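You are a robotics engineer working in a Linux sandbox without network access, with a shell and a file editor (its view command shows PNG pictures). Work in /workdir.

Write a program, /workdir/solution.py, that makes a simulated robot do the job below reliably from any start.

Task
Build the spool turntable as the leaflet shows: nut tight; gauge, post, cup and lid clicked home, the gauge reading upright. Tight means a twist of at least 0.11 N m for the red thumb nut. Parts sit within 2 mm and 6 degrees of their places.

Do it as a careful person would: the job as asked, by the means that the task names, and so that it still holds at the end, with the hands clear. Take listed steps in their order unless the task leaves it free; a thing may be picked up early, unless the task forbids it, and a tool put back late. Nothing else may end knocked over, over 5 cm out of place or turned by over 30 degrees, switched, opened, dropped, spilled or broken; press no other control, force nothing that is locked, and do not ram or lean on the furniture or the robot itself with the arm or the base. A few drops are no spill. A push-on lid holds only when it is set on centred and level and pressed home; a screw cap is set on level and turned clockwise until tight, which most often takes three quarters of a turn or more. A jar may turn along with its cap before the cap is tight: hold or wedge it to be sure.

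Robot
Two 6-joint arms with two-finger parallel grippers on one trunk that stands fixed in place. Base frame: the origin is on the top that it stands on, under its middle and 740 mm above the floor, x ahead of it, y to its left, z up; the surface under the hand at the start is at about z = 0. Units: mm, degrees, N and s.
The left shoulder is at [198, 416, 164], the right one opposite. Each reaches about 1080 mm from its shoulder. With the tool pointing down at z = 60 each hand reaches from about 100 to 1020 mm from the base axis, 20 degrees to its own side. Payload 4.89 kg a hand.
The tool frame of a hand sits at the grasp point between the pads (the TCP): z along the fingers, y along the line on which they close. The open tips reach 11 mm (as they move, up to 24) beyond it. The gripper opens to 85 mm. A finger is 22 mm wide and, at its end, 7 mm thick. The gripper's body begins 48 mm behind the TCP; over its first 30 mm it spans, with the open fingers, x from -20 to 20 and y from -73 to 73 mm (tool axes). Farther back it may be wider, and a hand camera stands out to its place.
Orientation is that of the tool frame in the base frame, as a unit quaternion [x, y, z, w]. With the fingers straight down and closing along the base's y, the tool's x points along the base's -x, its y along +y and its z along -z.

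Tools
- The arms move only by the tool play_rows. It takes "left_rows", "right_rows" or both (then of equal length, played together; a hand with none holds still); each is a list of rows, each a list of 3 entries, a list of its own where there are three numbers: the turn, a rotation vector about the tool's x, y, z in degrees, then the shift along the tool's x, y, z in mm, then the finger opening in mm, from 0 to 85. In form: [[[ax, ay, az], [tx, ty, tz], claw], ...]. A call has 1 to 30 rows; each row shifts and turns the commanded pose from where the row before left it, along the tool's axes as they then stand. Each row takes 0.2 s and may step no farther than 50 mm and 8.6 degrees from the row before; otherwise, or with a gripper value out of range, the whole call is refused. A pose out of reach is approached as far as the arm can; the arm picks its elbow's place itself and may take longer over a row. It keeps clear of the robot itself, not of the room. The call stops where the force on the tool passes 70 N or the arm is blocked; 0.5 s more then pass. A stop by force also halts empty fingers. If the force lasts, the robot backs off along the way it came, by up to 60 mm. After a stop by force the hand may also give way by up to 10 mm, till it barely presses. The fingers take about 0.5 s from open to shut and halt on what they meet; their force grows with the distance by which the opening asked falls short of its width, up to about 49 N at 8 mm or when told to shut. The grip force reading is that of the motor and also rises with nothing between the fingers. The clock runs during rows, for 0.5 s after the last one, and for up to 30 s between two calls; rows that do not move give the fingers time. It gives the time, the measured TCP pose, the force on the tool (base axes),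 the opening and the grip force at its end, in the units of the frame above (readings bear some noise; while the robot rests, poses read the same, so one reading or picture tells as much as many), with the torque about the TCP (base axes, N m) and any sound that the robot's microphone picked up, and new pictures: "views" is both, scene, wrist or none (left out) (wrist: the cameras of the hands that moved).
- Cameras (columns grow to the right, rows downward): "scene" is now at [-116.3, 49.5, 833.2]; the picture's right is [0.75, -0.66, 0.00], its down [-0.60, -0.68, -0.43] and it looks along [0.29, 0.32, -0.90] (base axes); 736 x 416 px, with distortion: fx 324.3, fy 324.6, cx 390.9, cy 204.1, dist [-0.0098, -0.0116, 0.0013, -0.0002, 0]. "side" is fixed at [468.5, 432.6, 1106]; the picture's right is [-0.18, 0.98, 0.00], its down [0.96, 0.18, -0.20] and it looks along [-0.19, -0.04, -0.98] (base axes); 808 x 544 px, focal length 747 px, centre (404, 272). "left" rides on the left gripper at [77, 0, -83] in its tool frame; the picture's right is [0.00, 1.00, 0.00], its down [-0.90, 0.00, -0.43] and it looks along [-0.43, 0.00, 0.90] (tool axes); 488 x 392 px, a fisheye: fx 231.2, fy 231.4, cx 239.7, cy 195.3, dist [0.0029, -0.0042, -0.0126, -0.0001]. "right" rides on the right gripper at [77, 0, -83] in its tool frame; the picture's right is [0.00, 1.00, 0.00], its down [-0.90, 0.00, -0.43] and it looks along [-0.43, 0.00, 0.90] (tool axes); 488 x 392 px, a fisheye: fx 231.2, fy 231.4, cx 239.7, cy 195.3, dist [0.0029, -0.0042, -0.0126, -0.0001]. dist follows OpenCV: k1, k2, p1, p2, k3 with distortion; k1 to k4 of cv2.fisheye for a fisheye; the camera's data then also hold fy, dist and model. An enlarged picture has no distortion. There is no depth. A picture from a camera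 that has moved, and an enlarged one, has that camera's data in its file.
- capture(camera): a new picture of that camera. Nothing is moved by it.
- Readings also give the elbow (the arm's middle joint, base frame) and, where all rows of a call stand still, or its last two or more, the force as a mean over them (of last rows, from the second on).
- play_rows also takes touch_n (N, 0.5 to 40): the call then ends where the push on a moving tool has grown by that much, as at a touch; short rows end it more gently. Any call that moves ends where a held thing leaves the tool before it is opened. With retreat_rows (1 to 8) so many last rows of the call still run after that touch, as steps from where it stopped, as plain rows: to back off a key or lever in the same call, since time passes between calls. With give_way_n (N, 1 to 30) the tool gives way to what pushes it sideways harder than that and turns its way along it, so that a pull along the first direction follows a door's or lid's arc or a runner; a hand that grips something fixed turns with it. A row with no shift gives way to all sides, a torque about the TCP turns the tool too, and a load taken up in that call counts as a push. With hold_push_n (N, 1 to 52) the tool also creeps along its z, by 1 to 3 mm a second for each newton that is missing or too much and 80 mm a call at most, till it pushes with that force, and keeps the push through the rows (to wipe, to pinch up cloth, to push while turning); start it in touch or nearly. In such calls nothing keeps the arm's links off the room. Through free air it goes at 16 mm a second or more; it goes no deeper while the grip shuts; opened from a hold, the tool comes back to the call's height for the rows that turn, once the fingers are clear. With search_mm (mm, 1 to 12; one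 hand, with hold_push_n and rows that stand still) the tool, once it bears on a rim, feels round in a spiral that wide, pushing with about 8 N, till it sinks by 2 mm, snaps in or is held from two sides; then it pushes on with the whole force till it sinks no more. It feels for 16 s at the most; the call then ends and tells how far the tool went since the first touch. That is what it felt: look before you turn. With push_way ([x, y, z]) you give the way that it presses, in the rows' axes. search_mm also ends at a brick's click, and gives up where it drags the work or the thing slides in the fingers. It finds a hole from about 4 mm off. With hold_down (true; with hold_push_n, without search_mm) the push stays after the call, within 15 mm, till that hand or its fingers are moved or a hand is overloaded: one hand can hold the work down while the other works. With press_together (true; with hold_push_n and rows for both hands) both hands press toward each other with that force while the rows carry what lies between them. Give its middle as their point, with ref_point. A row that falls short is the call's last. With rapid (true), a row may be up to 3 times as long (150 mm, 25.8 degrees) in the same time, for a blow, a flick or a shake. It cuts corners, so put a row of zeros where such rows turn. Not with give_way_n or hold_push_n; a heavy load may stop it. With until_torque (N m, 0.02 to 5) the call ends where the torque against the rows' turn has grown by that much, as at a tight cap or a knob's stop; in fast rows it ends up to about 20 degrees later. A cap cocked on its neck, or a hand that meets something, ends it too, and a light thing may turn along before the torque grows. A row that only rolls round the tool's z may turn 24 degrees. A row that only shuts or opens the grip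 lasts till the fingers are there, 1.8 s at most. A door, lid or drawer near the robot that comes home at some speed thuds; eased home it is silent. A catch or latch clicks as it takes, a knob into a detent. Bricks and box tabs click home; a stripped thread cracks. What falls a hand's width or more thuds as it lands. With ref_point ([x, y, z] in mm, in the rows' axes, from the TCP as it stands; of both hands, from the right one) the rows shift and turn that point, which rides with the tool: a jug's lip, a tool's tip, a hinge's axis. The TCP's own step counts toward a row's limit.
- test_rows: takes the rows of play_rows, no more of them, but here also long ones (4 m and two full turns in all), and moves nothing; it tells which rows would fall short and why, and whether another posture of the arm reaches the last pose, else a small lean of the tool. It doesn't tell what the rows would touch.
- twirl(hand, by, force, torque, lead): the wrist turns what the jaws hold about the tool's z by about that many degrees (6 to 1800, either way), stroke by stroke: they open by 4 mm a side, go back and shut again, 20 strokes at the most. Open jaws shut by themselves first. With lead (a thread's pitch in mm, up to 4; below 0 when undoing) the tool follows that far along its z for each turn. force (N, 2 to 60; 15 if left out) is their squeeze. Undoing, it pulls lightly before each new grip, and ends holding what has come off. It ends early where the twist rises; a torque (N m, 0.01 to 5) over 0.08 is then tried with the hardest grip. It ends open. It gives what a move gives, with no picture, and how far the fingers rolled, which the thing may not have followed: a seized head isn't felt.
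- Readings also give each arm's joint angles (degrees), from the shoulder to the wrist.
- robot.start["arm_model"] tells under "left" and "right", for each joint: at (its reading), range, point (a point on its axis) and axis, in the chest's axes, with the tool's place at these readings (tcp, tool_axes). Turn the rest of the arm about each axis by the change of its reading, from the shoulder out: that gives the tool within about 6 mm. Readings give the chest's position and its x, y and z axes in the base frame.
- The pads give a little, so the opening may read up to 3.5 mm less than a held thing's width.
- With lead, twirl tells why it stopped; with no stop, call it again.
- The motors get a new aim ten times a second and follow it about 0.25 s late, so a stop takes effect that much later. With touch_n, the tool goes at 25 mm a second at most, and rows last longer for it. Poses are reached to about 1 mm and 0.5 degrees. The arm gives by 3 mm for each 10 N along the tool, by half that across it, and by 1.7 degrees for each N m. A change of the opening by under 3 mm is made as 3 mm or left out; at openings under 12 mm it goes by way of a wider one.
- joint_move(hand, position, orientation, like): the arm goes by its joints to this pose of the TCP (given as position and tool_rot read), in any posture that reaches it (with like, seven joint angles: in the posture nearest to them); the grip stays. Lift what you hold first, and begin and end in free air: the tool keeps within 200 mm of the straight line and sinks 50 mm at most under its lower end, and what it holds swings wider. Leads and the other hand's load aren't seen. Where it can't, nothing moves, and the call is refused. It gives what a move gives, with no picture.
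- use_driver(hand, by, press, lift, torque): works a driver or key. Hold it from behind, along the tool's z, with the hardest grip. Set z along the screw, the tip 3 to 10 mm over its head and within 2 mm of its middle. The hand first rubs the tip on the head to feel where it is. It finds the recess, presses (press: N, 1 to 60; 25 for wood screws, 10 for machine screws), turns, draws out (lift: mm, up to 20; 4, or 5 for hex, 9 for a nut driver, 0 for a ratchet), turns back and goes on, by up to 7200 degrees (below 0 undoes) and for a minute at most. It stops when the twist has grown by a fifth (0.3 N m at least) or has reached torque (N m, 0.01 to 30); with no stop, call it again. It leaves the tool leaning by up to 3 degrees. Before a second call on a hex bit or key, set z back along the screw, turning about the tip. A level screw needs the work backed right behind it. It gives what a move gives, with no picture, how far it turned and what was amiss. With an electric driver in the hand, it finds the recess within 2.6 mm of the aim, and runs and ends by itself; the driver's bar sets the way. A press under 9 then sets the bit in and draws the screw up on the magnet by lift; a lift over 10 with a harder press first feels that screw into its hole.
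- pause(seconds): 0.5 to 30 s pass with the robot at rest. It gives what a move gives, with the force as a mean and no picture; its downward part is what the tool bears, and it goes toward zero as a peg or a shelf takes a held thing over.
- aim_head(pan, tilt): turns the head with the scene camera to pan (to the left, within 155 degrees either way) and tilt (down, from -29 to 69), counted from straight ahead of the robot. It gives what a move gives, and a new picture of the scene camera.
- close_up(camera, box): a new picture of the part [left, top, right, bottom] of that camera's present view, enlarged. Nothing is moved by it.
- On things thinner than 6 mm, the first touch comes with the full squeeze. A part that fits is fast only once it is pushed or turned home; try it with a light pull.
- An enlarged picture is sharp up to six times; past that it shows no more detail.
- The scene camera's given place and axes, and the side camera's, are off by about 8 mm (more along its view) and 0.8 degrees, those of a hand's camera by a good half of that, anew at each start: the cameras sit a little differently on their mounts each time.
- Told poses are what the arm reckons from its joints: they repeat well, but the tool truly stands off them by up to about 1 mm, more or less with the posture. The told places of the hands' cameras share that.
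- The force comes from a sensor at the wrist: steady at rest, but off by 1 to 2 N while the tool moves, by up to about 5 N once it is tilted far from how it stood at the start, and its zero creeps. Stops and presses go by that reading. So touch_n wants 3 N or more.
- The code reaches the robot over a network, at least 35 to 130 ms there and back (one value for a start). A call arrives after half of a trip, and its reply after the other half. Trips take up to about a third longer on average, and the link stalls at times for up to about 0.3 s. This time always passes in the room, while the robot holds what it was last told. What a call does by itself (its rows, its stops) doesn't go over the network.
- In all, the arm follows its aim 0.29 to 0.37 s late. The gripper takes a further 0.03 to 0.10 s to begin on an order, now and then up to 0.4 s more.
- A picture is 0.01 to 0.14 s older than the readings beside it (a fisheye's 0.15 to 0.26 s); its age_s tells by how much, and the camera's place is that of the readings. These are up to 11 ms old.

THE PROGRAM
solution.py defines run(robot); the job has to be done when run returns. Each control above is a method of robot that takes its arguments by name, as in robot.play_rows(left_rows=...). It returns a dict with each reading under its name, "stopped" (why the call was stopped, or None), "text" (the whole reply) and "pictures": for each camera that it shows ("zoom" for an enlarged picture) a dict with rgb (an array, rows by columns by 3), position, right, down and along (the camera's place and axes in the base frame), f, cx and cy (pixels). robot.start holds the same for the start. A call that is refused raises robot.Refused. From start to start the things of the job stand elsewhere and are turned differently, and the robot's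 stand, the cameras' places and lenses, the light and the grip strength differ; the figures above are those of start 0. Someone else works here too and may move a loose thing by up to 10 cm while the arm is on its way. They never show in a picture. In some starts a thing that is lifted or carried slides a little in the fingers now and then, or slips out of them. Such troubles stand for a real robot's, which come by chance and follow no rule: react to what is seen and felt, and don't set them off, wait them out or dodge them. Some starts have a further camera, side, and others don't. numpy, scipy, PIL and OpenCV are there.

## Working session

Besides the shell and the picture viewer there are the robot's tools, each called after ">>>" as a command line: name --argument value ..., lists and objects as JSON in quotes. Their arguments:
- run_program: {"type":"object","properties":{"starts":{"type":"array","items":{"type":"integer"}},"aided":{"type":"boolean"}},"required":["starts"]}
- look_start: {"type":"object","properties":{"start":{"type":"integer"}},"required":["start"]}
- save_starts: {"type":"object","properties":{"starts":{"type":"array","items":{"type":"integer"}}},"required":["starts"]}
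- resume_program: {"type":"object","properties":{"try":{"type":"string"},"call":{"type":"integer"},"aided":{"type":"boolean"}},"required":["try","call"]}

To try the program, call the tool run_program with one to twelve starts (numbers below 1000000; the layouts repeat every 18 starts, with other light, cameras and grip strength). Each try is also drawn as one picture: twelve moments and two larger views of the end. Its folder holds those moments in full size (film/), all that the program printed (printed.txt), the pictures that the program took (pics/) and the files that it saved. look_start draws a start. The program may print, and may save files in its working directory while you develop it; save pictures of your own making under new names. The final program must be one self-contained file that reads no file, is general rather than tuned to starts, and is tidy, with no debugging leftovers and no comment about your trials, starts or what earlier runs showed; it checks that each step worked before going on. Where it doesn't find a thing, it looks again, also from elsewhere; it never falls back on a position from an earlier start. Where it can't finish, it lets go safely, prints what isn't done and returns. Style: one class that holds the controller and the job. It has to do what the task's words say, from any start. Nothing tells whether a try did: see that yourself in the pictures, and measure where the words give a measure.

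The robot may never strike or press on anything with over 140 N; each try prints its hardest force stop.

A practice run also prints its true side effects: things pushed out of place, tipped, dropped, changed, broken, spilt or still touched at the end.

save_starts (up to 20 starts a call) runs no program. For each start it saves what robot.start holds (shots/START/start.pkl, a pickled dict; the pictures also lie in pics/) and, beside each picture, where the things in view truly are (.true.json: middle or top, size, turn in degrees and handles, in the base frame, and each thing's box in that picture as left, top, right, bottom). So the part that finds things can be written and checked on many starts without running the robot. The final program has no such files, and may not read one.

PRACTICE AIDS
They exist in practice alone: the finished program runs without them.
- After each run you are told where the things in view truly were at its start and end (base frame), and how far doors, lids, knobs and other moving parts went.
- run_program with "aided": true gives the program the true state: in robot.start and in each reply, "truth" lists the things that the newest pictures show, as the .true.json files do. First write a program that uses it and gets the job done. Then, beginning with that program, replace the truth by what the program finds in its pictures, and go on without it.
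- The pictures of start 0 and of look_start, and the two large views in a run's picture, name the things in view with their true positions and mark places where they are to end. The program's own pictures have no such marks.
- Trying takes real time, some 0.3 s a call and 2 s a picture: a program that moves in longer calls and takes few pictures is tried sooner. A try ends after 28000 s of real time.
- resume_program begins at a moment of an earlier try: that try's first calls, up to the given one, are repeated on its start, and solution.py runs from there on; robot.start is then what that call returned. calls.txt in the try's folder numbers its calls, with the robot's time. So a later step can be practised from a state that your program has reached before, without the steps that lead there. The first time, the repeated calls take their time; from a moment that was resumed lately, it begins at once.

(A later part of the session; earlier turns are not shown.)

```bash
cd /workdir/dev; cat p3_find.py
```

```text
    def known(self, kind):
        return next((item for item in self.things if item.kind == kind), None)

    def fit_on_table(self, view, subjects, shift, swing=0.0):
        """Matches things that stand upright, within a shift and a turn. A loose cage or
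        gauge may be turned any way."""
        first = subjects[0]
        if first.kind in ("cage", "gauge") and first.on is None:
            self.match(view, subjects, ON_TABLE, (shift, shift))
            trials = [thing(first.kind, first.pos, turn([0, 0, yaw]) @ first.rot)
                      for yaw in range(0, min(180, first.shape.repeat), 20)]
            first.rot = max(trials, key=lambda each: self.match(
                view, [each], ON_TABLE_TURNING, (1.5, 1.5, 12))).rot
            if first.kind == "gauge" and figures_on_top(view, first) < 0:
                first.rot = turn([0, 0, 180]) @ first.rot
            shift, swing = 1.5, 2
        if swing and first.shape.repeat:
            return self.match(view, subjects, ON_TABLE_TURNING, (shift, shift, swing))
        return self.match(view, subjects, ON_TABLE, (shift, shift))

    def has_room(self, item):
        """Whether a thing could stand where it seems to, beside the known ones."""
        inner = min(item.shape.plate.half) if item.shape.reach > 60 else item.shape.reach
        points = np.vstack([ring(item.pos, share * inner, 1, 8)[0] for share in (0.1, 0.7)])
        return all(gaps(other, points).min() > 0 for other in self.things)

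    def spot(self, subjects, views, around, reach):
        """Moves a thing, with all it carries, to its best sighting round a point.
        Returns whether there is a good one."""
        first = subjects[0]
        guesses = [(suits, place, view) for view in views
                   for suits, place in likely_places(view, first.kind, around, reach)
                   if self.has_room(place)]
        best, least = None, 0.3
        for suits, place, view in sorted(guesses, key=lambda guess: -guess[0])[:10]:
            for half_turn in (0, 180) if first.kind == "base" else (0,):
                copies = [Record(**vars(item)) for item in subjects]
                move_together(copies, place.pos - first.pos,
                              turn([0, 0, half_turn]) @ place.rot @ first.rot.T)
                score = self.fit_on_table(view, copies, max(12, first.shape.reach / 9), 7)
                score *= self.colour_share(view, copies) * np.sqrt(suits)
                if score > least and self.has_room(copies[0]):
                    best, least = copies[0], score
        self.note('spot', first.kind, least, best.pos if best else None)
        if best:
            move_together(subjects, best.pos - first.pos, best.rot @ first.rot.T)
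        return best is not None

    def overlook(self, hand, places):
        """Pictures from above the places, each given as x, y and the tool's yaw."""
        self.bring_in(hand)
        views = []
        for x, y, yaw in places:
            self.travel(hand, np.array([x, y, 285.0]), stance(yaw), 85, lowest=285)
            views.append(self.look(hand))
        return views

    def take_stock(self, views, kinds):
        """Adds the things of these kinds that the views show; returns the kinds not found."""
        missing = []
        for kind in kinds:
            item = thing(kind, np.zeros(3))
            around, reach = ((520, 450), 100) if kind == "leaflet" else ((300, 440), 480)
            if self.spot([item], views, around, reach):
                self.things.append(item)
                if kind == "leaflet":
                    self.walls[0] = item.pos[0] + 130
            else:
                missing.append(kind)
        return missing

    def search(self, hand, kinds, views=()):
        """Finds things of these kinds in the views, or else from further lookouts."""
        missing = self.take_stock(views, kinds) if views else kinds
        for each in sorted(SIDES, key=lambda name: name != hand):
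            for places in (LOOKOUTS[each][3:], LOOKOUTS[each][:3]):
                if missing:
                    missing = self.take_stock(self.overlook(each, places), missing)
        if missing:
            raise RuntimeError("not found: " + ", ".join(missing))

    def find_again(self, hand, item):
        """Finds a thing that is no longer where it was, with all that it carries."""
        subjects = self.group(item)
        self.things = [other for other in self.things if all(other is not each for each in subjects)]
        try:
            for each in sorted(SIDES, key=lambda name: name != hand):
                for place in sorted(LOOKOUTS[each], key=lambda at: hypot(*(item.pos[:2] - at[:2]))):
                    if self.spot(subjects, self.overlook(each, [place]), item.pos, 240):
                        return
            raise RuntimeError(f"the {item.kind} is not to be seen")
        finally:
            self.things += subjects

    def survey(self):
        """Calibrates both cameras and finds the whole kit."""
        views = []
        for hand, kind in (("right", "gauge"), ("left", "cage")):
            views += self.overlook(hand, LOOKOUTS[hand][:3])
            del self.things[len(FIXTURES):]
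            self.take_stock(views, ["leaflet"])
            self.search(hand, [kind], views)
            for tries_left in (2, 1, 0):
                self.bring_in(hand)
                if self.calibrate(hand, self.known(kind)):
                    break
                if not tries_left:
                    raise RuntimeError(f"the {hand} camera could not be calibrated")
                self.find_again(hand, self.known(kind))
            for view in views[-3:]:
                view.pos = view.pos - self.table[hand] * UP
                mount_view(view, self.mount[hand])
        del self.things[len(FIXTURES):]
        self.search("left", KIT, views)
        tray = self.known("tray")
        for seat in TRAY_SEATS:
            ball = thing("ball", tray.pos + tray.rot @ (*seat, tray.shape.plate.top))
            ball.on = tray
            self.things.append(ball)

    def vantage(self, hand, point, swing, pitch, distance):
        """The nearest pose to a wished one that looks along the tool at a point."""
        facing = degrees(atan2(point[1] - 420 * SIDES[hand], point[0] - 60))
        points = hand_points(85)
        changes = product((0, 15, -15, 30, -30, 50, -50, 80, -80, 120, -120), (0, -10, 10, -20, -30), (0, 25, 60))
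        for more_swing, more_pitch, further in sorted(changes, key=lambda c: np.abs(c) @ (1, 2.5, 0.6)):
            rot = stance(facing + swing + more_swing, pitch + more_pitch)
            pos = point - (distance + further) * rot[:, 2]
            swept = points @ rot.T + pos
            sight_line = np.linspace(pos + rot @ CAMERA_AT, np.array([*point[:2], TALLEST + 35]), 12)
            if (wrist_roll(hand, pos, rot) is not None and swept[:, 2].min() > TALLEST
                    and self.room(swept).min() > 25 and self.room(sight_line).min() > 15):
                return pos, rot
        raise RuntimeError(f"the {hand} hand cannot get a view")

    def calibrate(self, hand, mark):
        """Finds how the camera sits on the hand, and the table's height, from several
        views of one part. Returns whether all the views agree."""
        views, start, guess = [], mark.pos.copy(), np.zeros(10)
        spread = np.array([5, 5, 5, 0.5, 0.5, 0.5, 50, 50, 1.0, 200])

        def misses(view, guess):
            mount_view(view, guess[:6])
            local, pixels, normals = view.seen
            points = local @ turn([0, 0, guess[9]]).T + start + guess[6:9]
            across = ((pixels - project(view, points)) * normals).sum(1)
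            return across * np.linalg.norm(start - view.eye) / view.focal[0]

        for wish in CALIBRATION_VIEWS:
            pos, rot = self.vantage(hand, start + mark.shape.top * UP, *wish)
            self.travel(hand, pos, rot, 85, lowest=TALLEST + 25)
            view = self.look(hand, mark.pos + mark.shape.top / 2 * UP, mark.shape.reach + 18)
            if not views:
                self.fit_on_table(view, [mark], 16)
                guess[9] = heading(mark.rot)
            self.match(view, [mark], IN_SPACE, (10, 10, 14))
            score = self.match(view, [mark], IN_SPACE_TURNING, (1.5, 1.5, 4, 3))
            self.note('calibrate', score, mark.pos, heading(mark.rot))
            if score < 0.5:
                break
            view.seen = ((view.seen[0] - mark.pos) @ mark.rot, *view.seen[1:])
            views.append(view)
            for scale in (5, 1, 0.3, 0.15):
                now, *nudged = (np.concatenate([misses(view, guess + nudge) for view in views])
                                for nudge in np.vstack([np.zeros(10), np.eye(10) / 100]))
                slopes = np.vstack([100 * (now - np.array(nudged)).T, np.diag(0.3 / spread)])
                guess += robust_step(slopes, np.r_[now, -0.3 * guess / spread], scale, np.zeros(10))
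            self.mount[hand] = guess[:6].copy()
            mark.pos, mark.rot = start + guess[6:9], turn([0, 0, guess[9]])
        mark.pos[2] = 0.0
        errors = [np.median(np.abs(misses(view, guess))) for view in views]
        self.note('mount', guess, np.array(errors))
        if len(views) < len(CALIBRATION_VIEWS) or max(errors) > 0.4:
            self.mount[hand] = np.zeros(6)
            return False
        self.table[hand] = guess[8]
        self.aim[hand] = (self.aim[hand][0] - guess[8] * UP, self.aim[hand][1])
        return True

    def note(self, *words):
        pass
```

```bash
cd /workdir/dev; cat p4_job.py
```

```text
    # ----------------------------------------------------------------------- planning

    def effort(self, hand, pos, rot, opening, rise, ignore=()):
        """How awkward it is to come straight down to a pose: infinite if it is out of
        reach or the hand would touch something, else more the less room there is."""
        rolls = [wrist_roll(hand, pos + height * UP, rot) for height in (0, rise)]
        if None in rolls:
            return np.inf
        points = hand_points(opening) @ rot.T + pos
        exact, raised = self.room(np.array([points, points + 9 * UP]), ignore).min(1)
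        if exact < 0.4:
            return np.inf
        return (20 / min(raised, 10) + abs(rolls[0]) / 90 + abs(pitch_of(rot)) / 15
                + 2 * (not well_in_reach(hand, pos, rot)))

    def mounted(self, kind):
        return next((item for item in self.group(self.known("base")) if item.kind == kind), None)

    def loose(self, kind):
        """The part of this kind that is to be mounted next."""
        base = self.known("base")
        parts = [item for item in self.things if item.kind == kind and item.on is not base]
        return min(parts, key=lambda item: np.linalg.norm(item.pos - base.pos))

    def goal(self, step):
        """Where the foot of a step's part is to end."""
        support = self.mounted(step.support)
        return np.array([*(support.pos + support.rot @ (*step.site, 0))[:2], step.seat])

    def seat_pose(self, step, grip, yaw, pitch):
        """The tool's pose when a part, held in this grip, is on its seat at this yaw.
        The pitch is free for a ball alone."""
        if step.kind != "ball":
            rot = self.known("base").rot @ turn([0, 0, yaw]) @ grip.rot.T
            return self.goal(step) - rot @ grip.pos, rot
        rot = stance(yaw, pitch)
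        pos = self.goal(step) + BALL_RADIUS * UP - rot @ (grip.pos + BALL_RADIUS * grip.rot[:, 2])
        lowest = (hand_points(2 * BALL_RADIUS) @ rot[2]).min() + pos[2]
        return pos + max(0, step.entry + 1.5 - lowest) * UP, rot

    def seating(self, step, grip):
        """The effort of seating a part held in this grip, and the best yaw and pitch for it."""
        form, options = grip.part.shape, []
        for facing in product(range(0, 360, form.repeat or 15), PITCHES if step.kind == "ball" else [0]):
            pos, rot = self.seat_pose(step, grip, *facing)
            lookout = pos + turn([0, 0, heading(rot)]) @ (form.reach + 30, 0, step.hover - step.seat)
            effort = self.effort(step.hand, pos, rot, form.grip[0] + RELEASE,
                                 step.hover - step.seat, [grip.part])
            options.append((effort + 1.5 * (not well_in_reach(step.hand, lookout, rot)), facing))
        return min(options)

    def plan(self, step, part):
        """The yaw and pitch at which a part is most easily both picked up and seated."""
        best, least = None, np.inf
        for pitch in (0,) if step.kind == "nut" else PITCHES:
            seatings = {}
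            for yaw in range(0, 360, 15):
                pos, rot = grip_pose(part, yaw, pitch)
                effort = self.effort(step.hand, pos, rot, part.shape.grip[0] + APPROACH, TALLEST, [part])
                if effort < least:
                    key = yaw % (part.shape.repeat or 15)
                    if key not in seatings:
                        seatings[key] = self.seating(step, grip_on(step.hand, part, pos, rot))[0]
                    if effort + seatings[key] < least:
                        best, least = (yaw, pitch), effort + seatings[key]
        self.note('plan', step.kind, best, float(least))
        return best

    def workplace(self, steps):
        """The smallest shift of the base, over free table, that brings the steps in reach."""
        base = self.known("base")
        subjects = self.group(base)
        rim = np.vstack([line((*first, 6), (*second, 6), 8)[0] for first, second in
                         zip(BASE_CORNERS, np.roll(BASE_CORNERS, 1, 0))]) @ base.rot.T + base.pos
        others = [item for item in self.things if all(item is not each for each in subjects)]
        shifts = [np.array([x, y, 0.0]) for x, y in product(range(-160, 161, 8), repeat=2)]

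        def gap(shift):
            return min(gaps(item, rim + shift - [0, 0, 4]).min() for item in others)

        for wanted, shift in sorted(product((20, 3), shifts),
                                    key=lambda each: np.linalg.norm(each[1]) - 1.5 * each[0]):
            if (gap(shift) > wanted
                    and all(in_reach(step, base.pos + shift, base.rot, 16) for step in steps)
                    and all(gap(share * shift) > min(3, gap(0 * shift) - 1)
                            for share in np.linspace(0, 1, 8))):
                return shift
        raise RuntimeError("there is no free place for the base within reach")

    # ----------------------------------------------------------------------- checking

    def close_look(self, hand, item, margin):
        """An enlarged picture that takes in a part and a margin round it."""
        return self.look(hand, middle_of(item), hypot(item.shape.reach, item.shape.top / 2) + margin)

    def sight(self, hand, part, shift):
        """Matches a standing part in a close picture; returns whether it is there."""
        before = part.pos, part.rot
        score = self.fit_on_table(self.close_look(hand, part, shift + 4), [part], shift)
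        self.note('sight', part.kind, score, part.pos - before[0], heading(part.rot))
        if score < 0.45:
            part.pos, part.rot = before
        return score >= 0.45

    def sight_base(self, view, shift=4, swing=2, support="base"):
        """Matches the base with all that is on it, or one support that it carries.
        Returns whether that is where it was thought to be, give or take a little."""
        subjects = self.group(self.mounted(support))
        before = subjects[0].pos, subjects[0].rot
        score = self.fit_on_table(view, subjects, shift, swing)
        self.note('base' if view.dist is not None else 'support', score, (subjects[0].pos - before[0]) @ view.rot, subjects[0].pos, heading(subjects[0].rot))
        if score < 0.3:
            move_together(subjects, before[0] - subjects[0].pos, before[1] @ subjects[0].rot.T)
        return score >= 0.3

    def locate_base(self, hand):
        """Goes to where the whole base is in plain view and finds just where it stands."""
        for _ in range(3):
            base = self.known("base")
            self.bring_in(hand)
            self.travel(hand, *self.vantage(hand, base.pos + 40 * UP, 0, -15, 110), 85, TALLEST + 45)
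            if self.sight_base(self.look(hand), 10, 5):
                return
            self.find_again(hand, base)
        raise RuntimeError("the base cannot be made out")

    def check_grip(self):
        """Looks at the part in the hand and takes account of any slide in the fingers
        since the first such look."""
        grip = self.held
        part = grip.part
        pos, rot = self.pose(grip.hand)
        part.pos, part.rot = pos + rot @ grip.pos, rot @ grip.rot
        view = self.close_look(grip.hand, part, 8)
        ways = np.zeros((4, 6))
        ways[:3, :3], ways[3, 3:] = view.rot.T, view.rot[:, 1]
        score = self.match(view, [part], ways[:3] if part.kind == "ball" else ways,
                           (4, 1, 6) if part.kind == "ball" else (4, 1, 6, 6))
        seen = grip_on(grip.hand, part, view.pos, view.rot)
        if grip.bias is None:
            grip.bias = seen.pos - grip.pos, seen.rot @ grip.rot.T
        pos, rot = seen.pos - grip.bias[0], grip.bias[1].T @ seen.rot
        self.note('in hand', score, grip.bias[0], pos - grip.pos, turn_between(grip.rot.T, rot.T), self.state[grip.hand + '_width'])
        if score < 0.3:
            raise RuntimeError(f"the {part.kind} has shifted too far in the fingers")
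        if np.linalg.norm(pos - grip.pos) > 1.3 or np.linalg.norm(turn_between(grip.rot, rot)) > 1.5:
            self.note('SLID')
            grip.pos, grip.rot = pos, rot

    # ----------------------------------------------------------------------- handling

    def come_down(self, hand, pos, rot, height, point):
        """Lowers the tool to a pose, or until it touches something, which it then says.
        From `height` on, a point of the tool keeps exactly over its place."""
        target = pos + rot @ point
        stopped = self.play(hand, [(pos + height * UP, rot)], pace=4, rest=3, touch_n=6)
        here, axes = self.pose(hand)
        miss = (target - here - axes @ point) * [1, 1, 0]
        if not stopped and np.linalg.norm(miss) > 0.4:
            pos = pos + miss
            stopped = self.play(hand, [(pos + height * UP, rot)], rest=3)
        here, axes = self.pose(hand)
        self.note('over', (here + axes @ point - target) @ rot, (pos + rot @ point - target) @ rot)
        return stopped or self.play(hand, [(pos, rot)], pace=3, rest=2, touch_n=5)

    def press(self, hand, force, **options):
        """Pushes straight down with a force until the tool sinks no more."""
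        for _ in range(4):
            before = self.pose(hand)[0][2]
            self.play(hand, [], rest=8, hold_push_n=force, push_way=(-self.aim[hand][1][2]).tolist(), **options)
            self.aim[hand] = self.pose(hand)
            self.note('pressed', force, options, before - self.aim[hand][0][2], np.array(self.state[hand + "_ft_force"]), self.clicked)
            if options or self.clicked or before - self.aim[hand][0][2] < 1:
                return

    def rise(self, hand, height):
        pos, rot = self.aim[hand]
        self.glide(hand, [(pos + height * UP, rot)], 12)

    def grasp(self, hand, part, pos, rot):
        """Comes down on a part from just above it and closes the fingers."""
        width = part.shape.grip[0]
        self.glide(hand, [(np.array([*pos[:2], self.aim[hand][0][2] - 6]), rot)])
        if self.play(hand, [(pos, rot)], pace=4, rest=2, touch_n=6):
            raise RuntimeError(f"the fingers met something on their way to the {part.kind}")
        self.set_fingers(hand, FELT_PINCH if part.kind == "felt" else 0)
        self.play(hand, [], rest=2)
        self.note('grip', part.kind, self.state[hand + "_width"], self.state[hand + "_gripper_force"], np.array(self.state[hand + "_ft_force"]), self.pose(hand)[0] - pos)
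        if not 0.55 * width < self.state[hand + "_width"] < width + 3:
            raise RuntimeError(f"the fingers did not close on the {part.kind}")

    def shift_base(self, steps):
        """Slides the base, by its stud or platter, to where the steps are in reach."""
        base, shift = self.known("base"), self.workplace(steps)

        def handle():
            return self.mounted("platter") or thing("stud", base.pos + base.rot @ (*STUD, 0))

        opening, options = handle().shape.grip[0] + 20, []
        for hand, yaw, pitch in product(SIDES, range(0, 360, 15), (20, *PITCHES)):
            pos, rot = grip_pose(handle(), yaw, pitch)
            if well_in_reach(hand, pos + shift, rot):
                effort = self.effort(hand, pos, rot, opening, 50, [handle()])
                options.append((effort + 3 * (hand != steps[0].hand), hand, (yaw, pitch)))
        effort, hand, facing = min(options, default=(np.inf, None, None))
        self.note('shift', shift, hand, facing, float(effort))
        if effort == np.inf:
            raise RuntimeError("the base is out of reach")
        self.locate_base(hand)
        pos, rot = grip_pose(handle(), *facing)
        self.travel(hand, pos + 45 * UP, rot, opening, TALLEST + 25)
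        if not self.sight_base(self.look(hand)):
            raise RuntimeError("the base was moved")
        pos, rot = grip_pose(handle(), *facing)
        self.grasp(hand, handle(), pos, rot)
        stopped = self.play(hand, [(pos + shift, rot)], pace=5, rest=2, touch_n=25)
        move_together(self.group(base), (self.pose(hand)[0] - pos) * [1, 1, 0], np.eye(3))
        self.note('shifted', stopped, np.array(self.state[hand + "_ft_force"]))
        self.set_fingers(hand, opening)
        self.rise(hand, 45)

    def pick(self, step, part):
        """Grips a part and measures how it lies in the hand."""
        hand, (width, low) = step.hand, part.shape.grip
        for _ in range(4):
            facing = self.plan(step, part)
            if facing is None:
                raise RuntimeError(f"no way to grip the {part.kind}")
            pos, rot = grip_pose(part, *facing)
            self.travel(hand, pos + (part.shape.top - low + 16) * UP, rot, width + APPROACH, TALLEST + 25)
            expected = heading(part.rot)
            if not self.sight(hand, part, 7):
                self.find_again(hand, part.on or part)
            elif abs(wrap(heading(part.rot) - expected, part.shape.repeat or 1)) < 10:
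                break
        else:
            raise RuntimeError(f"the {part.kind} was not where it seemed to be")
        self.grasp(hand, part, *grip_pose(part, *facing))
        self.sight(hand, part, 2.5)
        part.on, self.held = None, grip_on(hand, part, *self.pose(hand))
        self.note('held', self.held.pos)
        self.check_grip()

    def take_aim(self, step):
        """Carries the part to just short of its site, measures where that is and goes on
        to hover over it. Returns the tool's pose with the part on its seat."""
        hand, grip = step.hand, self.held
        effort, facing = self.seating(step, grip)
        if effort == np.inf:
            raise RuntimeError(f"no way to seat the {step.kind}")
        pos, rot = self.seat_pose(step, grip, *facing)
        lift, reach = (step.hover - step.seat) * UP, grip.part.shape.reach
        points = self.carried_points(hand) @ rot.T
        stops = [pos + lift + turn([0, 0, heading(rot)]) @ (distance, 0, rise)
                 for distance in (reach + 30, reach + 15, 15, 0) for rise in (0, 15, 30)]
        self.travel(hand, next((stop for stop in stops if well_in_reach(hand, stop, rot) and self.room(
            points + stop, [grip.part]).min() > CLEARANCE), pos + lift), rot)
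        self.check_grip()
        if not self.sight_base(self.look(hand)):
            raise RuntimeError("the base was moved")
        wide = step.support in ("race", "cage", "platter")
        view = self.look(hand, self.goal(step) + (step.entry - step.seat) * UP, 60 if wide else 32)
        self.sight_base(view, 3, 4 if step.support == "cage" else 0, step.support)
        pos, rot = self.seat_pose(step, grip, *facing)
        self.travel(hand, pos + lift, rot)
        self.check_grip()
        return self.seat_pose(step, grip, *facing)

    def insert(self, step):
        """Carries the held part to its site and pushes it down on its seat."""
        hand, point, depth = step.hand, self.held.pos, step.entry - step.seat
        pos, rot = self.take_aim(step)
        point = self.held.pos

        def to_go():
            here, axes = self.pose(hand)
            return (here + axes @ point - pos - rot @ point)[2]

        self.clicked = False
        stopped = self.come_down(hand, pos - 0.5 * UP, rot, depth + 3.5, point)
        self.note('lowered', stopped, to_go(), np.array(self.state[hand + "_ft_force"]))
        for options in ({}, {"search_mm": 3}):
            if to_go() > depth - 3:
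                self.press(hand, 8, **options)
        if to_go() > depth - 3:
            raise RuntimeError(f"the {step.kind} did not go in")
        for force in (12, 25) if step.kind not in ("ball", "nut") else ():
            if to_go() > 1.2 or (step.clicks and not self.clicked):
                self.press(hand, force)
        self.note('inserted', to_go(), self.clicked)
        return to_go()

    def screw_down(self, hand):
        """Starts the nut on its thread, makes sure that it has caught, and turns it tight."""
        start = self.pose(hand)[0][2]
        for _ in range(3):
            pos, rot = self.aim[hand]
            self.play(hand, [(pos, rot @ turn([0, 0, 100]))], hold_push_n=6, until_torque=NUT_TORQUE)
            pos, rot = self.aim[hand] = self.pose(hand)
            self.play(hand, [(pos + 4 * UP, rot)], pace=1, rest=2)
            caught = self.pose(hand)[0][2] - pos[2] < 1.5
            self.note('caught', caught, self.pose(hand)[0] - pos, np.array(self.state[hand + "_ft_force"]))
            self.play(hand, [(pos, rot)], pace=1, rest=2)
            if caught:
                break
        else:
            raise RuntimeError("the nut did not catch its thread")
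        for _ in range(5):
            self.call("twirl", hand=hand, by=1080, force=30, torque=NUT_TORQUE, lead=THREAD_PITCH)
            self.aim[hand] = self.pose(hand)
            self.note('twirl', start - self.pose(hand)[0][2], self.state["stopped"])
            if "rose to the torque" in (self.state["stopped"] or ""):
                return
        raise RuntimeError("the nut did not come tight")

    def push_home(self, step, part):
        """Presses on a part's top with the fingertips until it clicks or sinks no more."""
        hand, rot = step.hand, self.aim[step.hand][1]
        opening = max(0, 2 * max(part.shape.drums, key=lambda d: d.top).radius - 12)
        self.set_fingers(hand, opening)
        point = np.array([11 * np.clip(pitch_of(rot) / 5, -1, 1), 0, tip_length(opening)])
        pos = part.pos + part.shape.top * UP - rot @ point
        self.glide(hand, [(np.array([*pos[:2], self.aim[hand][0][2]]), rot)], 12)
        self.play(hand, [(pos, rot)], pace=3, rest=2, touch_n=5)
        for force in (36, 52):
            if not self.clicked:
                self.press(hand, force)
        self.note('pushed', self.pose(hand)[0] - pos, self.clicked)
        self.rise(hand, 20)

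    def place(self, step):
        """Seats the held part, lets go and makes sure that it is home."""
        hand, part, base = step.hand, self.held.part, self.known("base")
        short = self.insert(step)
        pos, rot = self.pose(hand)
        site = pos + rot @ self.held.pos
        part.pos, part.rot, part.on, self.held = self.goal(step), base.rot, base, None
        if step.kind == "nut":
            self.screw_down(hand)
            part.pos[2] = NUT_HOME
        self.set_fingers(hand, part.shape.grip[0] + RELEASE)
        self.rise(hand, part.shape.top - part.shape.grip[1] + 16)
        if step.kind not in ("ball", "nut") and (not self.clicked if step.clicks else short > 1.2):
            self.push_home(step, part)
        self.sight_base(self.look(hand))
        view = self.close_look(hand, part, 8)
        before = part.pos
        score = self.match(view, [part], IN_SPACE, (3, 3, 6))
        self.note('placed', score, (part.pos - before) @ view.rot, (site - before) @ view.rot)
        part.pos = before

    def build(self, first=0):
        for number, step in enumerate(STEPS[first:], first):
            self.snap(number)
            if not number or step.hand != STEPS[number - 1].hand:
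                self.locate_base(step.hand)
            base = self.known("base")
            ahead = list(takewhile(lambda each: each.hand == step.hand, STEPS[number:]))
            if not all(in_reach(each, base.pos, base.rot) for each in ahead):
                self.shift_base(STEPS[number:])
                self.locate_base(step.hand)
            self.pick(step, self.loose(step.kind))
            self.place(step)
        self.park("right")
```

```bash
cd /workdir/dev; cat t_rec.py t_run.py build.sh resume.py lg.py off.py vw.py sv.py ed.py
```

```text
import pickle, copy, time
np.set_printoptions(precision=2, suppress=True, linewidth=200)
VIEWS = []
_look = TurntableBuilder.look
def look(self, hand, at=None, radius=0.0):
    v = _look(self, hand, at, radius)
    VIEWS.append(dict(hand=hand, pos=v.pos.copy(), rot=v.rot, opening=v.opening, focal=v.focal, dist=v.dist, centre=v.centre,
                      png=cv2.imencode('.png', v.rgb)[1], mount=self.mount[hand].copy(), table=self.table[hand], at=None if at is None else np.array(at), tag=getattr(self, 'tag', ''), t=self.state['time_s'],
                      things=[(t.kind, t.pos.copy(), t.rot.copy(), t.on.kind if t.on else None, bool(self.held and self.held.part is t)) for t in self.things]))
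    return v
TurntableBuilder.look = look
def dump():
    pickle.dump(VIEWS, open('views.pkl', 'wb'))
    open('log.txt', 'w').write('\n'.join(LOG))
LOG = []
COUNT = [0]
class Spy:
    def __init__(self, robot): self.r = robot; self.start = robot.start; self.Refused = robot.Refused
    def __getattr__(self, name):
        def f(**k):
            COUNT[0] += 1
            r = getattr(self.r, name)(**k)
            h = 'left' if 'left_rows' in k or k.get('hand') == 'left' or k.get('camera') == 'left' else 'right'
            o = {a: (b if not a.endswith('rows') else f'{len(b)} rows, claw {b[-1][2]:.1f}') for a, b in k.items()}
            if name == 'test_rows': LOG.append(f"#{COUNT[0]} test {o} {r['text'][:200]}")
            elif h + '_position' in r and name not in ('capture', 'close_up'):
                LOG.append(f"#{COUNT[0]} {r['time_s']} {name} {o} -> {r[h + '_position']} F{r[h + '_ft_force']} T{r[h + '_wrist_torque']} w{r[h + '_width']} g{r[h + '_gripper_force']} q{r[h + '_joint angles']} stop={r['stopped']} "
                           + ' | '.join(l for l in r['text'].split('\n') if not l.startswith(('left_', 'right_', 'time_s', 'chest', 'head pan')))[:600]
                           + (' TRUTH ' + ' '.join(f"{t['name']}{t['centre']}y{t['yaw']}t{t['tilt']}" for t in r['truth']) if r.get('truth') else ''))
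            else: LOG.append(f"#{COUNT[0]} {name}")
            return r
        return f
_init = TurntableBuilder.__init__
TurntableBuilder.__init__ = lambda self, robot: _init(self, Spy(robot))
def note(self, *words):
    text = ' '.join([f"#{COUNT[0]} {self.state['time_s']:.0f}s"] + [str(np.round(w, 2) if isinstance(w, (float, np.ndarray)) else w) for w in words])
    LOG.append('   NOTE ' + text)
TurntableBuilder.note = note

SNAPS = {}
def snap(self, number):
    d = {k: v for k, v in vars(self).items() if k not in ('robot', 'state')}
    d['lens'] = {h: {k: (v if k != 'rgb' else np.zeros(v.shape[:2] + (0,))) for k, v in l.items()} for h, l in self.lens.items()}
    for t in self.things: t.shape = None
    SNAPS[number] = (COUNT[0], pickle.dumps(d))
    for t in self.things: t.shape = SHAPES[t.kind]
    self.note('STEP', number, STEPS[number].kind if number < len(STEPS) else '')
TurntableBuilder.snap = snap
RESUME = None
def run(robot):
    try:
        if RESUME:
            import base64
            b = TurntableBuilder.__new__(TurntableBuilder)
            vars(b).update(pickle.loads(base64.b64decode(RESUME[2]))); b.robot, b.state = Spy(robot), robot.start
            COUNT[0] = RESUME[1]; b.__dict__.setdefault("walls", np.array([610., 1020.])); b.clicked = False
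            for t in b.things: t.shape = SHAPES[t.kind]
            b.build(RESUME[0])
        else:
            b = TurntableBuilder(robot)
            b.survey()
            b.build()
    except Exception as e:
        import traceback; LOG.append(traceback.format_exc()); print('FAILED', repr(e)[:200])
        try:
            hand = min(SIDES, key=lambda h: np.linalg.norm(b.aim[h][0][:2] - (280, 430)))
            b.note('after trouble', hand); b.held = None; b.look(hand); b.call('pause', seconds=3); b.look(hand)
            pos, rot = b.aim[hand]; b.play(hand, [(pos + 120 * UP, rot)], 20, rest=3); b.look(hand)
        except Exception: pass
    finally:
        dump(); pickle.dump(SNAPS, open('snaps.pkl', 'wb'))
#!/bin/bash
# usage: build.sh [tail files]
cd /workdir/dev; cat p[0-9]_*.py > /workdir/dev/sol.py; cat sol.py "$@" > /workdir/solution.py; python3 -m py_compile /workdir/solution.py
# usage: resume.py RUN STEP  -> builds solution.py that resumes at that step; prints the call number
import sys,pickle,base64,subprocess
c,blob=pickle.load(open(f'/workdir/runs/{sys.argv[1]}/snaps.pkl','rb'))[int(sys.argv[2])]
open('/tmp/t_res.py','w').write(f"\nRESUME = ({int(sys.argv[2])}, {c}, {base64.b64encode(blob)!r})\n")
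subprocess.run(['/workdir/dev/build.sh','t_rec.py','t_run.py',*sys.argv[3:],'/tmp/t_res.py']); print('call',c)
# usage: lg.py RUN [from_step [to_step]] [-a]  : notes (and all calls with -a)
import sys,re,glob
a=[x for x in sys.argv[1:] if not x.startswith('-')]; allc='-a' in sys.argv
lo=int(a[1]) if len(a)>1 else -1; hi=int(a[2]) if len(a)>2 else (lo if len(a)>1 else 99); cur=-1
for l in open(glob.glob(f'/workdir/runs/{a[0]}*')[0]+'/log.txt'):
    m=re.search(r'STEP (\d+)',l)
    if m: cur=int(m.group(1))
    if not lo<=cur<=hi: continue
    if l.startswith('   NOTE'):
        if ' spot ' in l and '-s' not in sys.argv and cur<0: continue
        print(re.sub(r'\(.*?as far along as the tool got','touch',re.sub(r' +',' ',l[8:].rstrip())))
    elif not l.startswith('#'): print(l.rstrip()[:200])
    elif allc and ' test ' not in l and ('capture' not in l and 'close_up' not in l):
        l=re.sub(r' q\[.*?\]','',l) if '-q' not in sys.argv else l
        l=re.sub(r'(left|right) joints allow.*?\]','',l); l=l.replace('the force on the tool changed by as much as was asked; the commanded pose now lies on the row\'s line, as far along as the tool got','touch')
        print(re.sub(r"[{}']|_rows|play| rows|stop=None",'',l.rstrip())[:420])
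import sys,pickle,time,glob,re; sys.path.insert(0,'/workdir/dev')
from sol import *
import sol
from mont import mont
np.set_printoptions(precision=2,suppress=True,linewidth=220)
def builder():
    st=pickle.load(open('/workdir/shots/0/start.pkl','rb'))
    return TurntableBuilder(Record(start=st))
def view(d,mount=None):
    v=Record(hand=d['hand'],pos=d['pos'].copy(),rot=d['rot'],opening=d['opening'],focal=d['focal'],dist=d['dist'],centre=d['centre'],field=None,colours=None,d=d)
    v.rgb=cv2.imdecode(d['png'],1); v.soft=np.sqrt(cv2.GaussianBlur(v.rgb.astype(np.float32),(0,0),0.8)+4)
    mount_view(v,d['mount'] if mount is None else mount); return v
def load(run): return pickle.load(open(glob.glob(f'/workdir/runs/{run}')[0]+'/views.pkl','rb'))
def world(d):
    T=[thing(k,p,r) for k,p,r,on,h in d['things']]
    for t,(k,p,r,on,h) in zip(T,d['things']):
        t.on=next((u for u in T if u.kind==on),None); t.isheld=h
    return T
def draw(b,v,subjects,scale=1,col=(255,0,255),im=None,gain=True):
    if im is None:
        im=v.rgb.astype('f4'); im=np.clip(im*(230/np.percentile(im,99.5) if gain else 1),0,255).astype('u1')
        im=cv2.resize(im,None,fx=scale,fy=scale,interpolation=cv2.INTER_CUBIC)
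    for s in subjects:
        P,px,n,_=b.outline(v,[s],ON_TABLE)
        for u in (px+.5)*scale-.5: cv2.circle(im,(int(round(u[0])),int(round(u[1]))),0 if scale<1.5 else 1,col,-1)
    return im
def truth(run,when='start'):
    pass
def snap(run,step):
    c,blob=pickle.load(open(glob.glob(f'/workdir/runs/{run}')[0]+'/snaps.pkl','rb'))[step]
    b=builder(); vars(b).update(pickle.loads(blob))
    for t in b.things: t.shape=SHAPES[t.kind]
    return b
# usage: vw.py RUN i,j,k [cols] [size] [-r]: montage of recorded views with the model as it stood *after* (next view's world)
from off import *
D=load(sys.argv[1]+'*'); idx=eval('['+sys.argv[2]+']'); b=builder(); ims=[]
a=[x for x in sys.argv[3:] if not x.startswith('-')]
for i in idx:
    v=view(D[i]); b.things=world(D[min(i+1,len(D)-1) if '-n' in sys.argv else i])
    ims.append(draw(b,v,[] if '-r' in sys.argv else [t for t in b.things if t.kind!='leaflet'],1))
print(len(D),[(i,D[i]['t']) for i in idx])
mont(ims,int(a[0]) if a else 3,size=int(a[1]) if len(a)>1 else 400,labels=idx,rot=False)
# usage: sv.py RUN t0 t1 [cols size]: zoom views between two times (with the next view's model)
from off import *
D=load(sys.argv[1]+'*'); T=eval(sys.argv[2]); b=builder(); ims=[]; lab=[]
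a=[x for x in sys.argv[3:] if not x.startswith('-')]
for i,d in enumerate(D):
    if any(t0<=d['t']<=t1 for t0,t1 in T) and (d['dist'] is None or '-f' in sys.argv):
        v=view(d); b.things=world(D[min(i+1,len(D)-1)] if i+1<len(D) and D[i+1]['t']==d['t'] else d)
        ims.append(draw(b,v,[] if '-r' in sys.argv else [t for t in b.things if t.kind not in('leaflet','column','mast')],1)); lab.append(f"{i} t{d['t']:.0f}")
mont(ims,int(a[0]) if a else 4,size=int(a[1]) if len(a)>1 else 360,labels=lab,rot=False); print(lab)
def sub(f,*pairs):
    s=open('/workdir/dev/'+f).read()
    for a,b in pairs:
        assert s.count(a)==1,(f,a,s.count(a))
        s=s.replace(a,b)
    open('/workdir/dev/'+f,'w').write(s)
def between(f,a,b,new):
    s=open('/workdir/dev/'+f).read(); i=s.index(a); j=s.index(b,i) if b else len(s)
    open('/workdir/dev/'+f,'w').write(s[:i]+new+s[j:])
```

```bash
cd /workdir/dev; python3 lg.py 026_start108 2 -a | cut -c1-330; python3 lg.py 026_start111 2 -a | tail -14| cut -c1-330
```

```text
#128 233s STEP 2 gauge
#130 240.3  left: 30, claw 33.0 -> [251.5, 816.0, 266.0] F[0.0, 0.1, -0.6] T[0.0, 0.0, -0.01] w32.8 g0.1 
#131 242.0  left: 5, claw 33.0 -> [250.3, 820.7, 299.3] F[0.1, 0.4, -0.8] T[-0.05, 0.0, -0.02] w32.8 g0.0 
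#133 249.0  left: 30, claw 33.0 -> [-332.6, 694.7, 330.6] F[0.5, 0.2, -0.2] T[-0.02, 0.06, -0.02] w32.8 g0.1 
#134 249.9  left: 1, claw 33.0 -> [-332.6, 694.7, 330.6] F[0.6, 0.3, -0.1] T[-0.04, 0.08, -0.02] w32.8 g0.0 
#136 256.8  right: 30, claw 85.0 -> [329.8, 60.3, 279.0] F[0.1, -0.3, -0.2] T[0.04, 0.0, -0.03] w85.0 g0.1 
#137 258.0  right: 2, claw 85.0 -> [329.8, 60.2, 279.1] F[0.2, -0.4, -0.2] T[0.06, 0.02, -0.03] w85.0 g0.1 
#139 265.1  right: 30, claw 85.0 -> [304.6, 424.0, 148.6] F[0.0, -0.7, -0.4] T[0.12, -0.01, 0.01] w85.0 g0.0 
#140 266.4  right: 3, claw 85.0 -> [304.7, 423.9, 148.6] F[-0.4, -0.3, -0.8] T[0.07, -0.06, 0.0] w85.0 g0.1 
#141 266s base 0.51 [-0.46 -0.53 -0.04] [311.98 420.23 0. ] -98.29
#141 266s plan gauge (60, 0) 4.48
#143 274.1  right: 30, claw 54.0 -> [216.2, 30.2, 54.0] F[0.2, -0.4, 0.3] T[0.08, 0.05, -0.01] w53.8 g0.1 
#144 275.3  right: 2, claw 54.0 -> [216.2, 30.2, 54.0] F[0.0, -0.6, 0.5] T[0.09, 0.02, -0.01] w53.8 g0.0 
#145 275s sight gauge 0.7 [1.11 1.17 0. ] -65.15
#146 277.4  right: 4, claw 54.0 -> [217.2, 31.4, 48.2] F[0.2, 0.0, -0.2] T[0.0, 0.02, 0.0] w53.8 g0.0 
#147 279.5  right: 7, claw 54.0, touch_n: 6 -> [217.0, 31.2, 29.7] F[0.3, -0.5, 0.1] T[0.08, 0.04, 0.0] w53.8 g0.1 
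#148 281.1  right: 3, claw 0.0 -> [216.9, 31.2, 29.9] F[0.5, -0.4, 0.4] T[0.03, 0.09, -0.01] w41.3 g40.7 
#149 282.3  right: 2, claw 0.0 -> [216.9, 31.2, 29.9] F[0.1, -0.3, 0.2] T[0.02, 0.04, -0.02] w41.3 g41.2 
#149 282s grip gauge 41.3 41.2 [ 0.1 -0.3 0.2] [-0.16 0.04 -0.94]
#150 282s sight gauge 0.57 [-0.3 0.07 0. ] -65.15
#150 282s held [-0.01 0.11 30.16]
#151 282s in hand 0.58 [-0.08 -0.01 0.1 ] [-0. 0. 0.] [ 0. 0. -0.] 41.3
#153 290.3  right: 30, claw 0.0 -> [311.4, 373.6, 57.3] F[0.2, -0.2, -0.4] T[0.05, 0.03, -0.03] w41.3 g40.9 
#154 291.7  right: 3, claw 0.0 -> [311.5, 373.4, 57.4] F[-0.1, -0.3, -0.3] T[0.06, 0.0, -0.02] w41.3 g41.2 
#155 292s in hand 0.6 [-0.08 -0.01 0.1 ] [ 0.04 0.01 -0.05] [ 0. -0.01 -0. ] 41.3
#156 292s base 0.44 [ 0.55 -0.63 -0. ] [311.78 419.41 0. ] -98.44
#157 292s support 0.53 [-0.2 0.28 0. ] [311.83 419.76 0. ] -98.44
#159 295.5  right: 11, claw 0.0 -> [265.5, 349.7, 56.9] F[0.7, 0.1, 0.0] T[0.0, 0.1, -0.01] w41.3 g40.8 
#160 296s in hand 0.6 [-0.08 -0.01 0.1 ] [ 0.1 0.02 -0.1 ] [-0. -0.07 0. ] 41.3
#161 297.6  right: 5, claw 0.0, touch_n: 6 -> [265.5, 349.7, 51.3] F[0.2, -0.2, 0.0] T[0.06, 0.03, -0.01] w41.3 g41.0 
#162 299.2  right: 4, claw 0.0 -> [265.5, 349.7, 51.4] F[0.5, -0.1, -0.2] T[0.04, 0.09, -0.01] w41.3 g40.7 
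#162 299s over [ -0.36 -0.24 -10. ] [0.38 0.25 0. ]
#163 300.7  right: 6, claw 0.0, touch_n: 5 -> [265.4, 349.8, 45.9] F[0.1, -0.5, -0.5] T[0.06, 0.06, -0.01] w41.3 g41.5 stop=stopped in row 5 (right hand): touch  | stopped in row 5 (right hand): touch
#163 301s lowered stopped in row 5 touch 4.0 [ 0.1 -0.5 -0.5]
#164 303.1  right: 8, claw 0.0, hold_push_n: 12, push_way: [-0.00046017026299730897, 0.0019467202865060072, 0.9999979992597261] -> [264.8, 350.0, 42.8] F[-1.1, -3.4, 10.7] T[-0.02, 0.15, -0.02] w41.3 g40.5 
#164 303s pressed 12 {} 3.1 [-1.1 -3.4 10.7] False
#165 305.5  right: 8, claw 0.0, hold_push_n: 12, push_way: [-0.0004583799970175276, 0.0019476145724805867, 0.9999979983406245] -> [264.8, 350.0, 42.8] F[-2.4, -2.0, 12.2] T[-0.06, 0.18, 0.01] w41.3 g40.7 
#165 306s pressed 12 {} 0.0 [-2.4 -2. 12.2] False
#166 307.9  right: 8, claw 0.0, hold_push_n: 25, push_way: [0.0, -0.0, 1.0000000000000002] -> [264.8, 350.1, 42.6] F[-4.2, -6.4, 23.9] T[-0.07, 0.21, -0.01] w41.3 g40.8 
#166 308s pressed 25 {} 0.2 [-4.2 -6.4 23.9] False
#166 308s inserted 0.7 False
#167 310.3  right: 3, claw 49.0 -> [264.8, 350.1, 42.9] F[0.6, 0.0, 0.1] T[0.02, 0.07, -0.01] w48.8 g0.1 
#168 312.3  right: 6, claw 49.0 -> [265.4, 349.8, 54.8] F[0.6, -0.1, 0.0] T[0.03, 0.08, -0.02] w49.1 g0.1 
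#169 314.1  right: 5, claw 49.0 -> [264.7, 350.5, 67.3] F[0.1, -0.1, -0.6] T[0.04, 0.01, -0.01] w49.1 g0.1 
#170 315.6  right: 3, claw 30.0 -> [264.7, 350.5, 67.2] F[-0.2, -0.2, -0.2] T[0.04, -0.03, -0.01] w30.0 g0.0 
#171 317.2  right: 4, claw 30.0 -> [264.7, 350.5, 67.2] F[0.0, 0.1, -0.7] T[0.0, -0.01, -0.01] w30.0 g0.1 
#172 319.4  right: 7, claw 30.0, touch_n: 5 -> [265.2, 349.8, 53.4] F[0.0, 0.0, 1.9] T[0.0, 0.03, 0.0] w30.0 g0.1 
#173 321.7  right: 8, claw 30.0, hold_push_n: 36, push_way: [0.0, -0.0, 1.0000000000000002] -> [265.0, 350.3, 52.3] F[-4.0, -11.6, 36.1] T[-0.29, 0.18, 0.06] w28.5 g7.7   | heard: snap
#173 322s pressed 36 {} 1.1 [ -4. -11.6 36.1] True
#173 322s pushed [-0.07 0.44 -0.34] True
#174 322.8  right: 5, claw 30.0 -> [264.9, 350.1, 53.7] F[0.6, 0.2, -0.1] T[-0.02, 0.07, -0.02] w30.0 g0.1 stop=stopped in row 3 (right hand): the held thing left the tool; the commanded pose is now the measured one  | stopped in row 3 (right hand): the held thing left the tool; the commanded pose is now the measured one
Traceback (most recent call last):
  File "solution.py", line 1415, in run
    b.build()
    ~~~~~~~^^
  File "solution.py", line 1350, in build
    self.place(step)
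    ~~~~~~~~~~^^^^^^
  File "solution.py", line 1331, in place
    self.push_home(step, part)
    ~~~~~~~~~~~~~~^^^^^^^^^^^^
  File "solution.py", line 1316, in push_home
    self.rise(hand, 20)
    ~~~~~~~~~^^^^^^^^^^
  File "solution.py", line 1165, in rise
    self.glide(hand, [(pos + height * UP, rot)], 12)
    ~~~~~~~~~~^^^^^^^^^^^^^^^^^^^^^^^^^^^^^^^^^^^^^^
  File "solution.py", line 603, in glide
    raise RuntimeError(f"the {hand} hand was stopped: {stopped}")
RuntimeError: the right hand was stopped: stopped in row 3 (right hand): the held thing left the tool; the commanded pose is now the measured one

#174 323s after trouble right
#176 326.5 pause seconds: 3 -> [264.9, 350.1, 53.8] F[0.4, 0.4, -0.3] T[-0.04, 0.06, -0.02] w30.0 g0.1 
#178 329.4  right: 10, claw 30.0 -> [264.7, 350.5, 173.2] F[0.4, 0.0, -0.2] T[0.0, 0.06, -0.02] w30.0 g0.1 
    ~~~~~~~~~~~~~~^^^^^^^^^^^^
  File "solution.py", line 1316, in push_home
    self.rise(hand, 20)
    ~~~~~~~~~^^^^^^^^^^
  File "solution.py", line 1165, in rise
    self.glide(hand, [(pos + height * UP, rot)], 12)
    ~~~~~~~~~~^^^^^^^^^^^^^^^^^^^^^^^^^^^^^^^^^^^^^^
  File "solution.py", line 603, in glide
    raise RuntimeError(f"the {hand} hand was stopped: {stopped}")
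RuntimeError: the right hand was stopped: stopped in row 2 (right hand): the held thing left the tool; the commanded pose is now the measured one

#172 306s after trouble right
#174 309.6 pause seconds: 3 -> [260.3, 347.6, 52.6] F[-0.4, 0.0, 0.8] T[-0.01, -0.07, 0.0] w30.2 g0.1 
#176 312.4  right: 10, claw 30.0 -> [260.7, 347.4, 172.2] F[0.0, 0.1, 0.1] T[-0.01, 0.0, -0.01] w30.2 g0.1 
```

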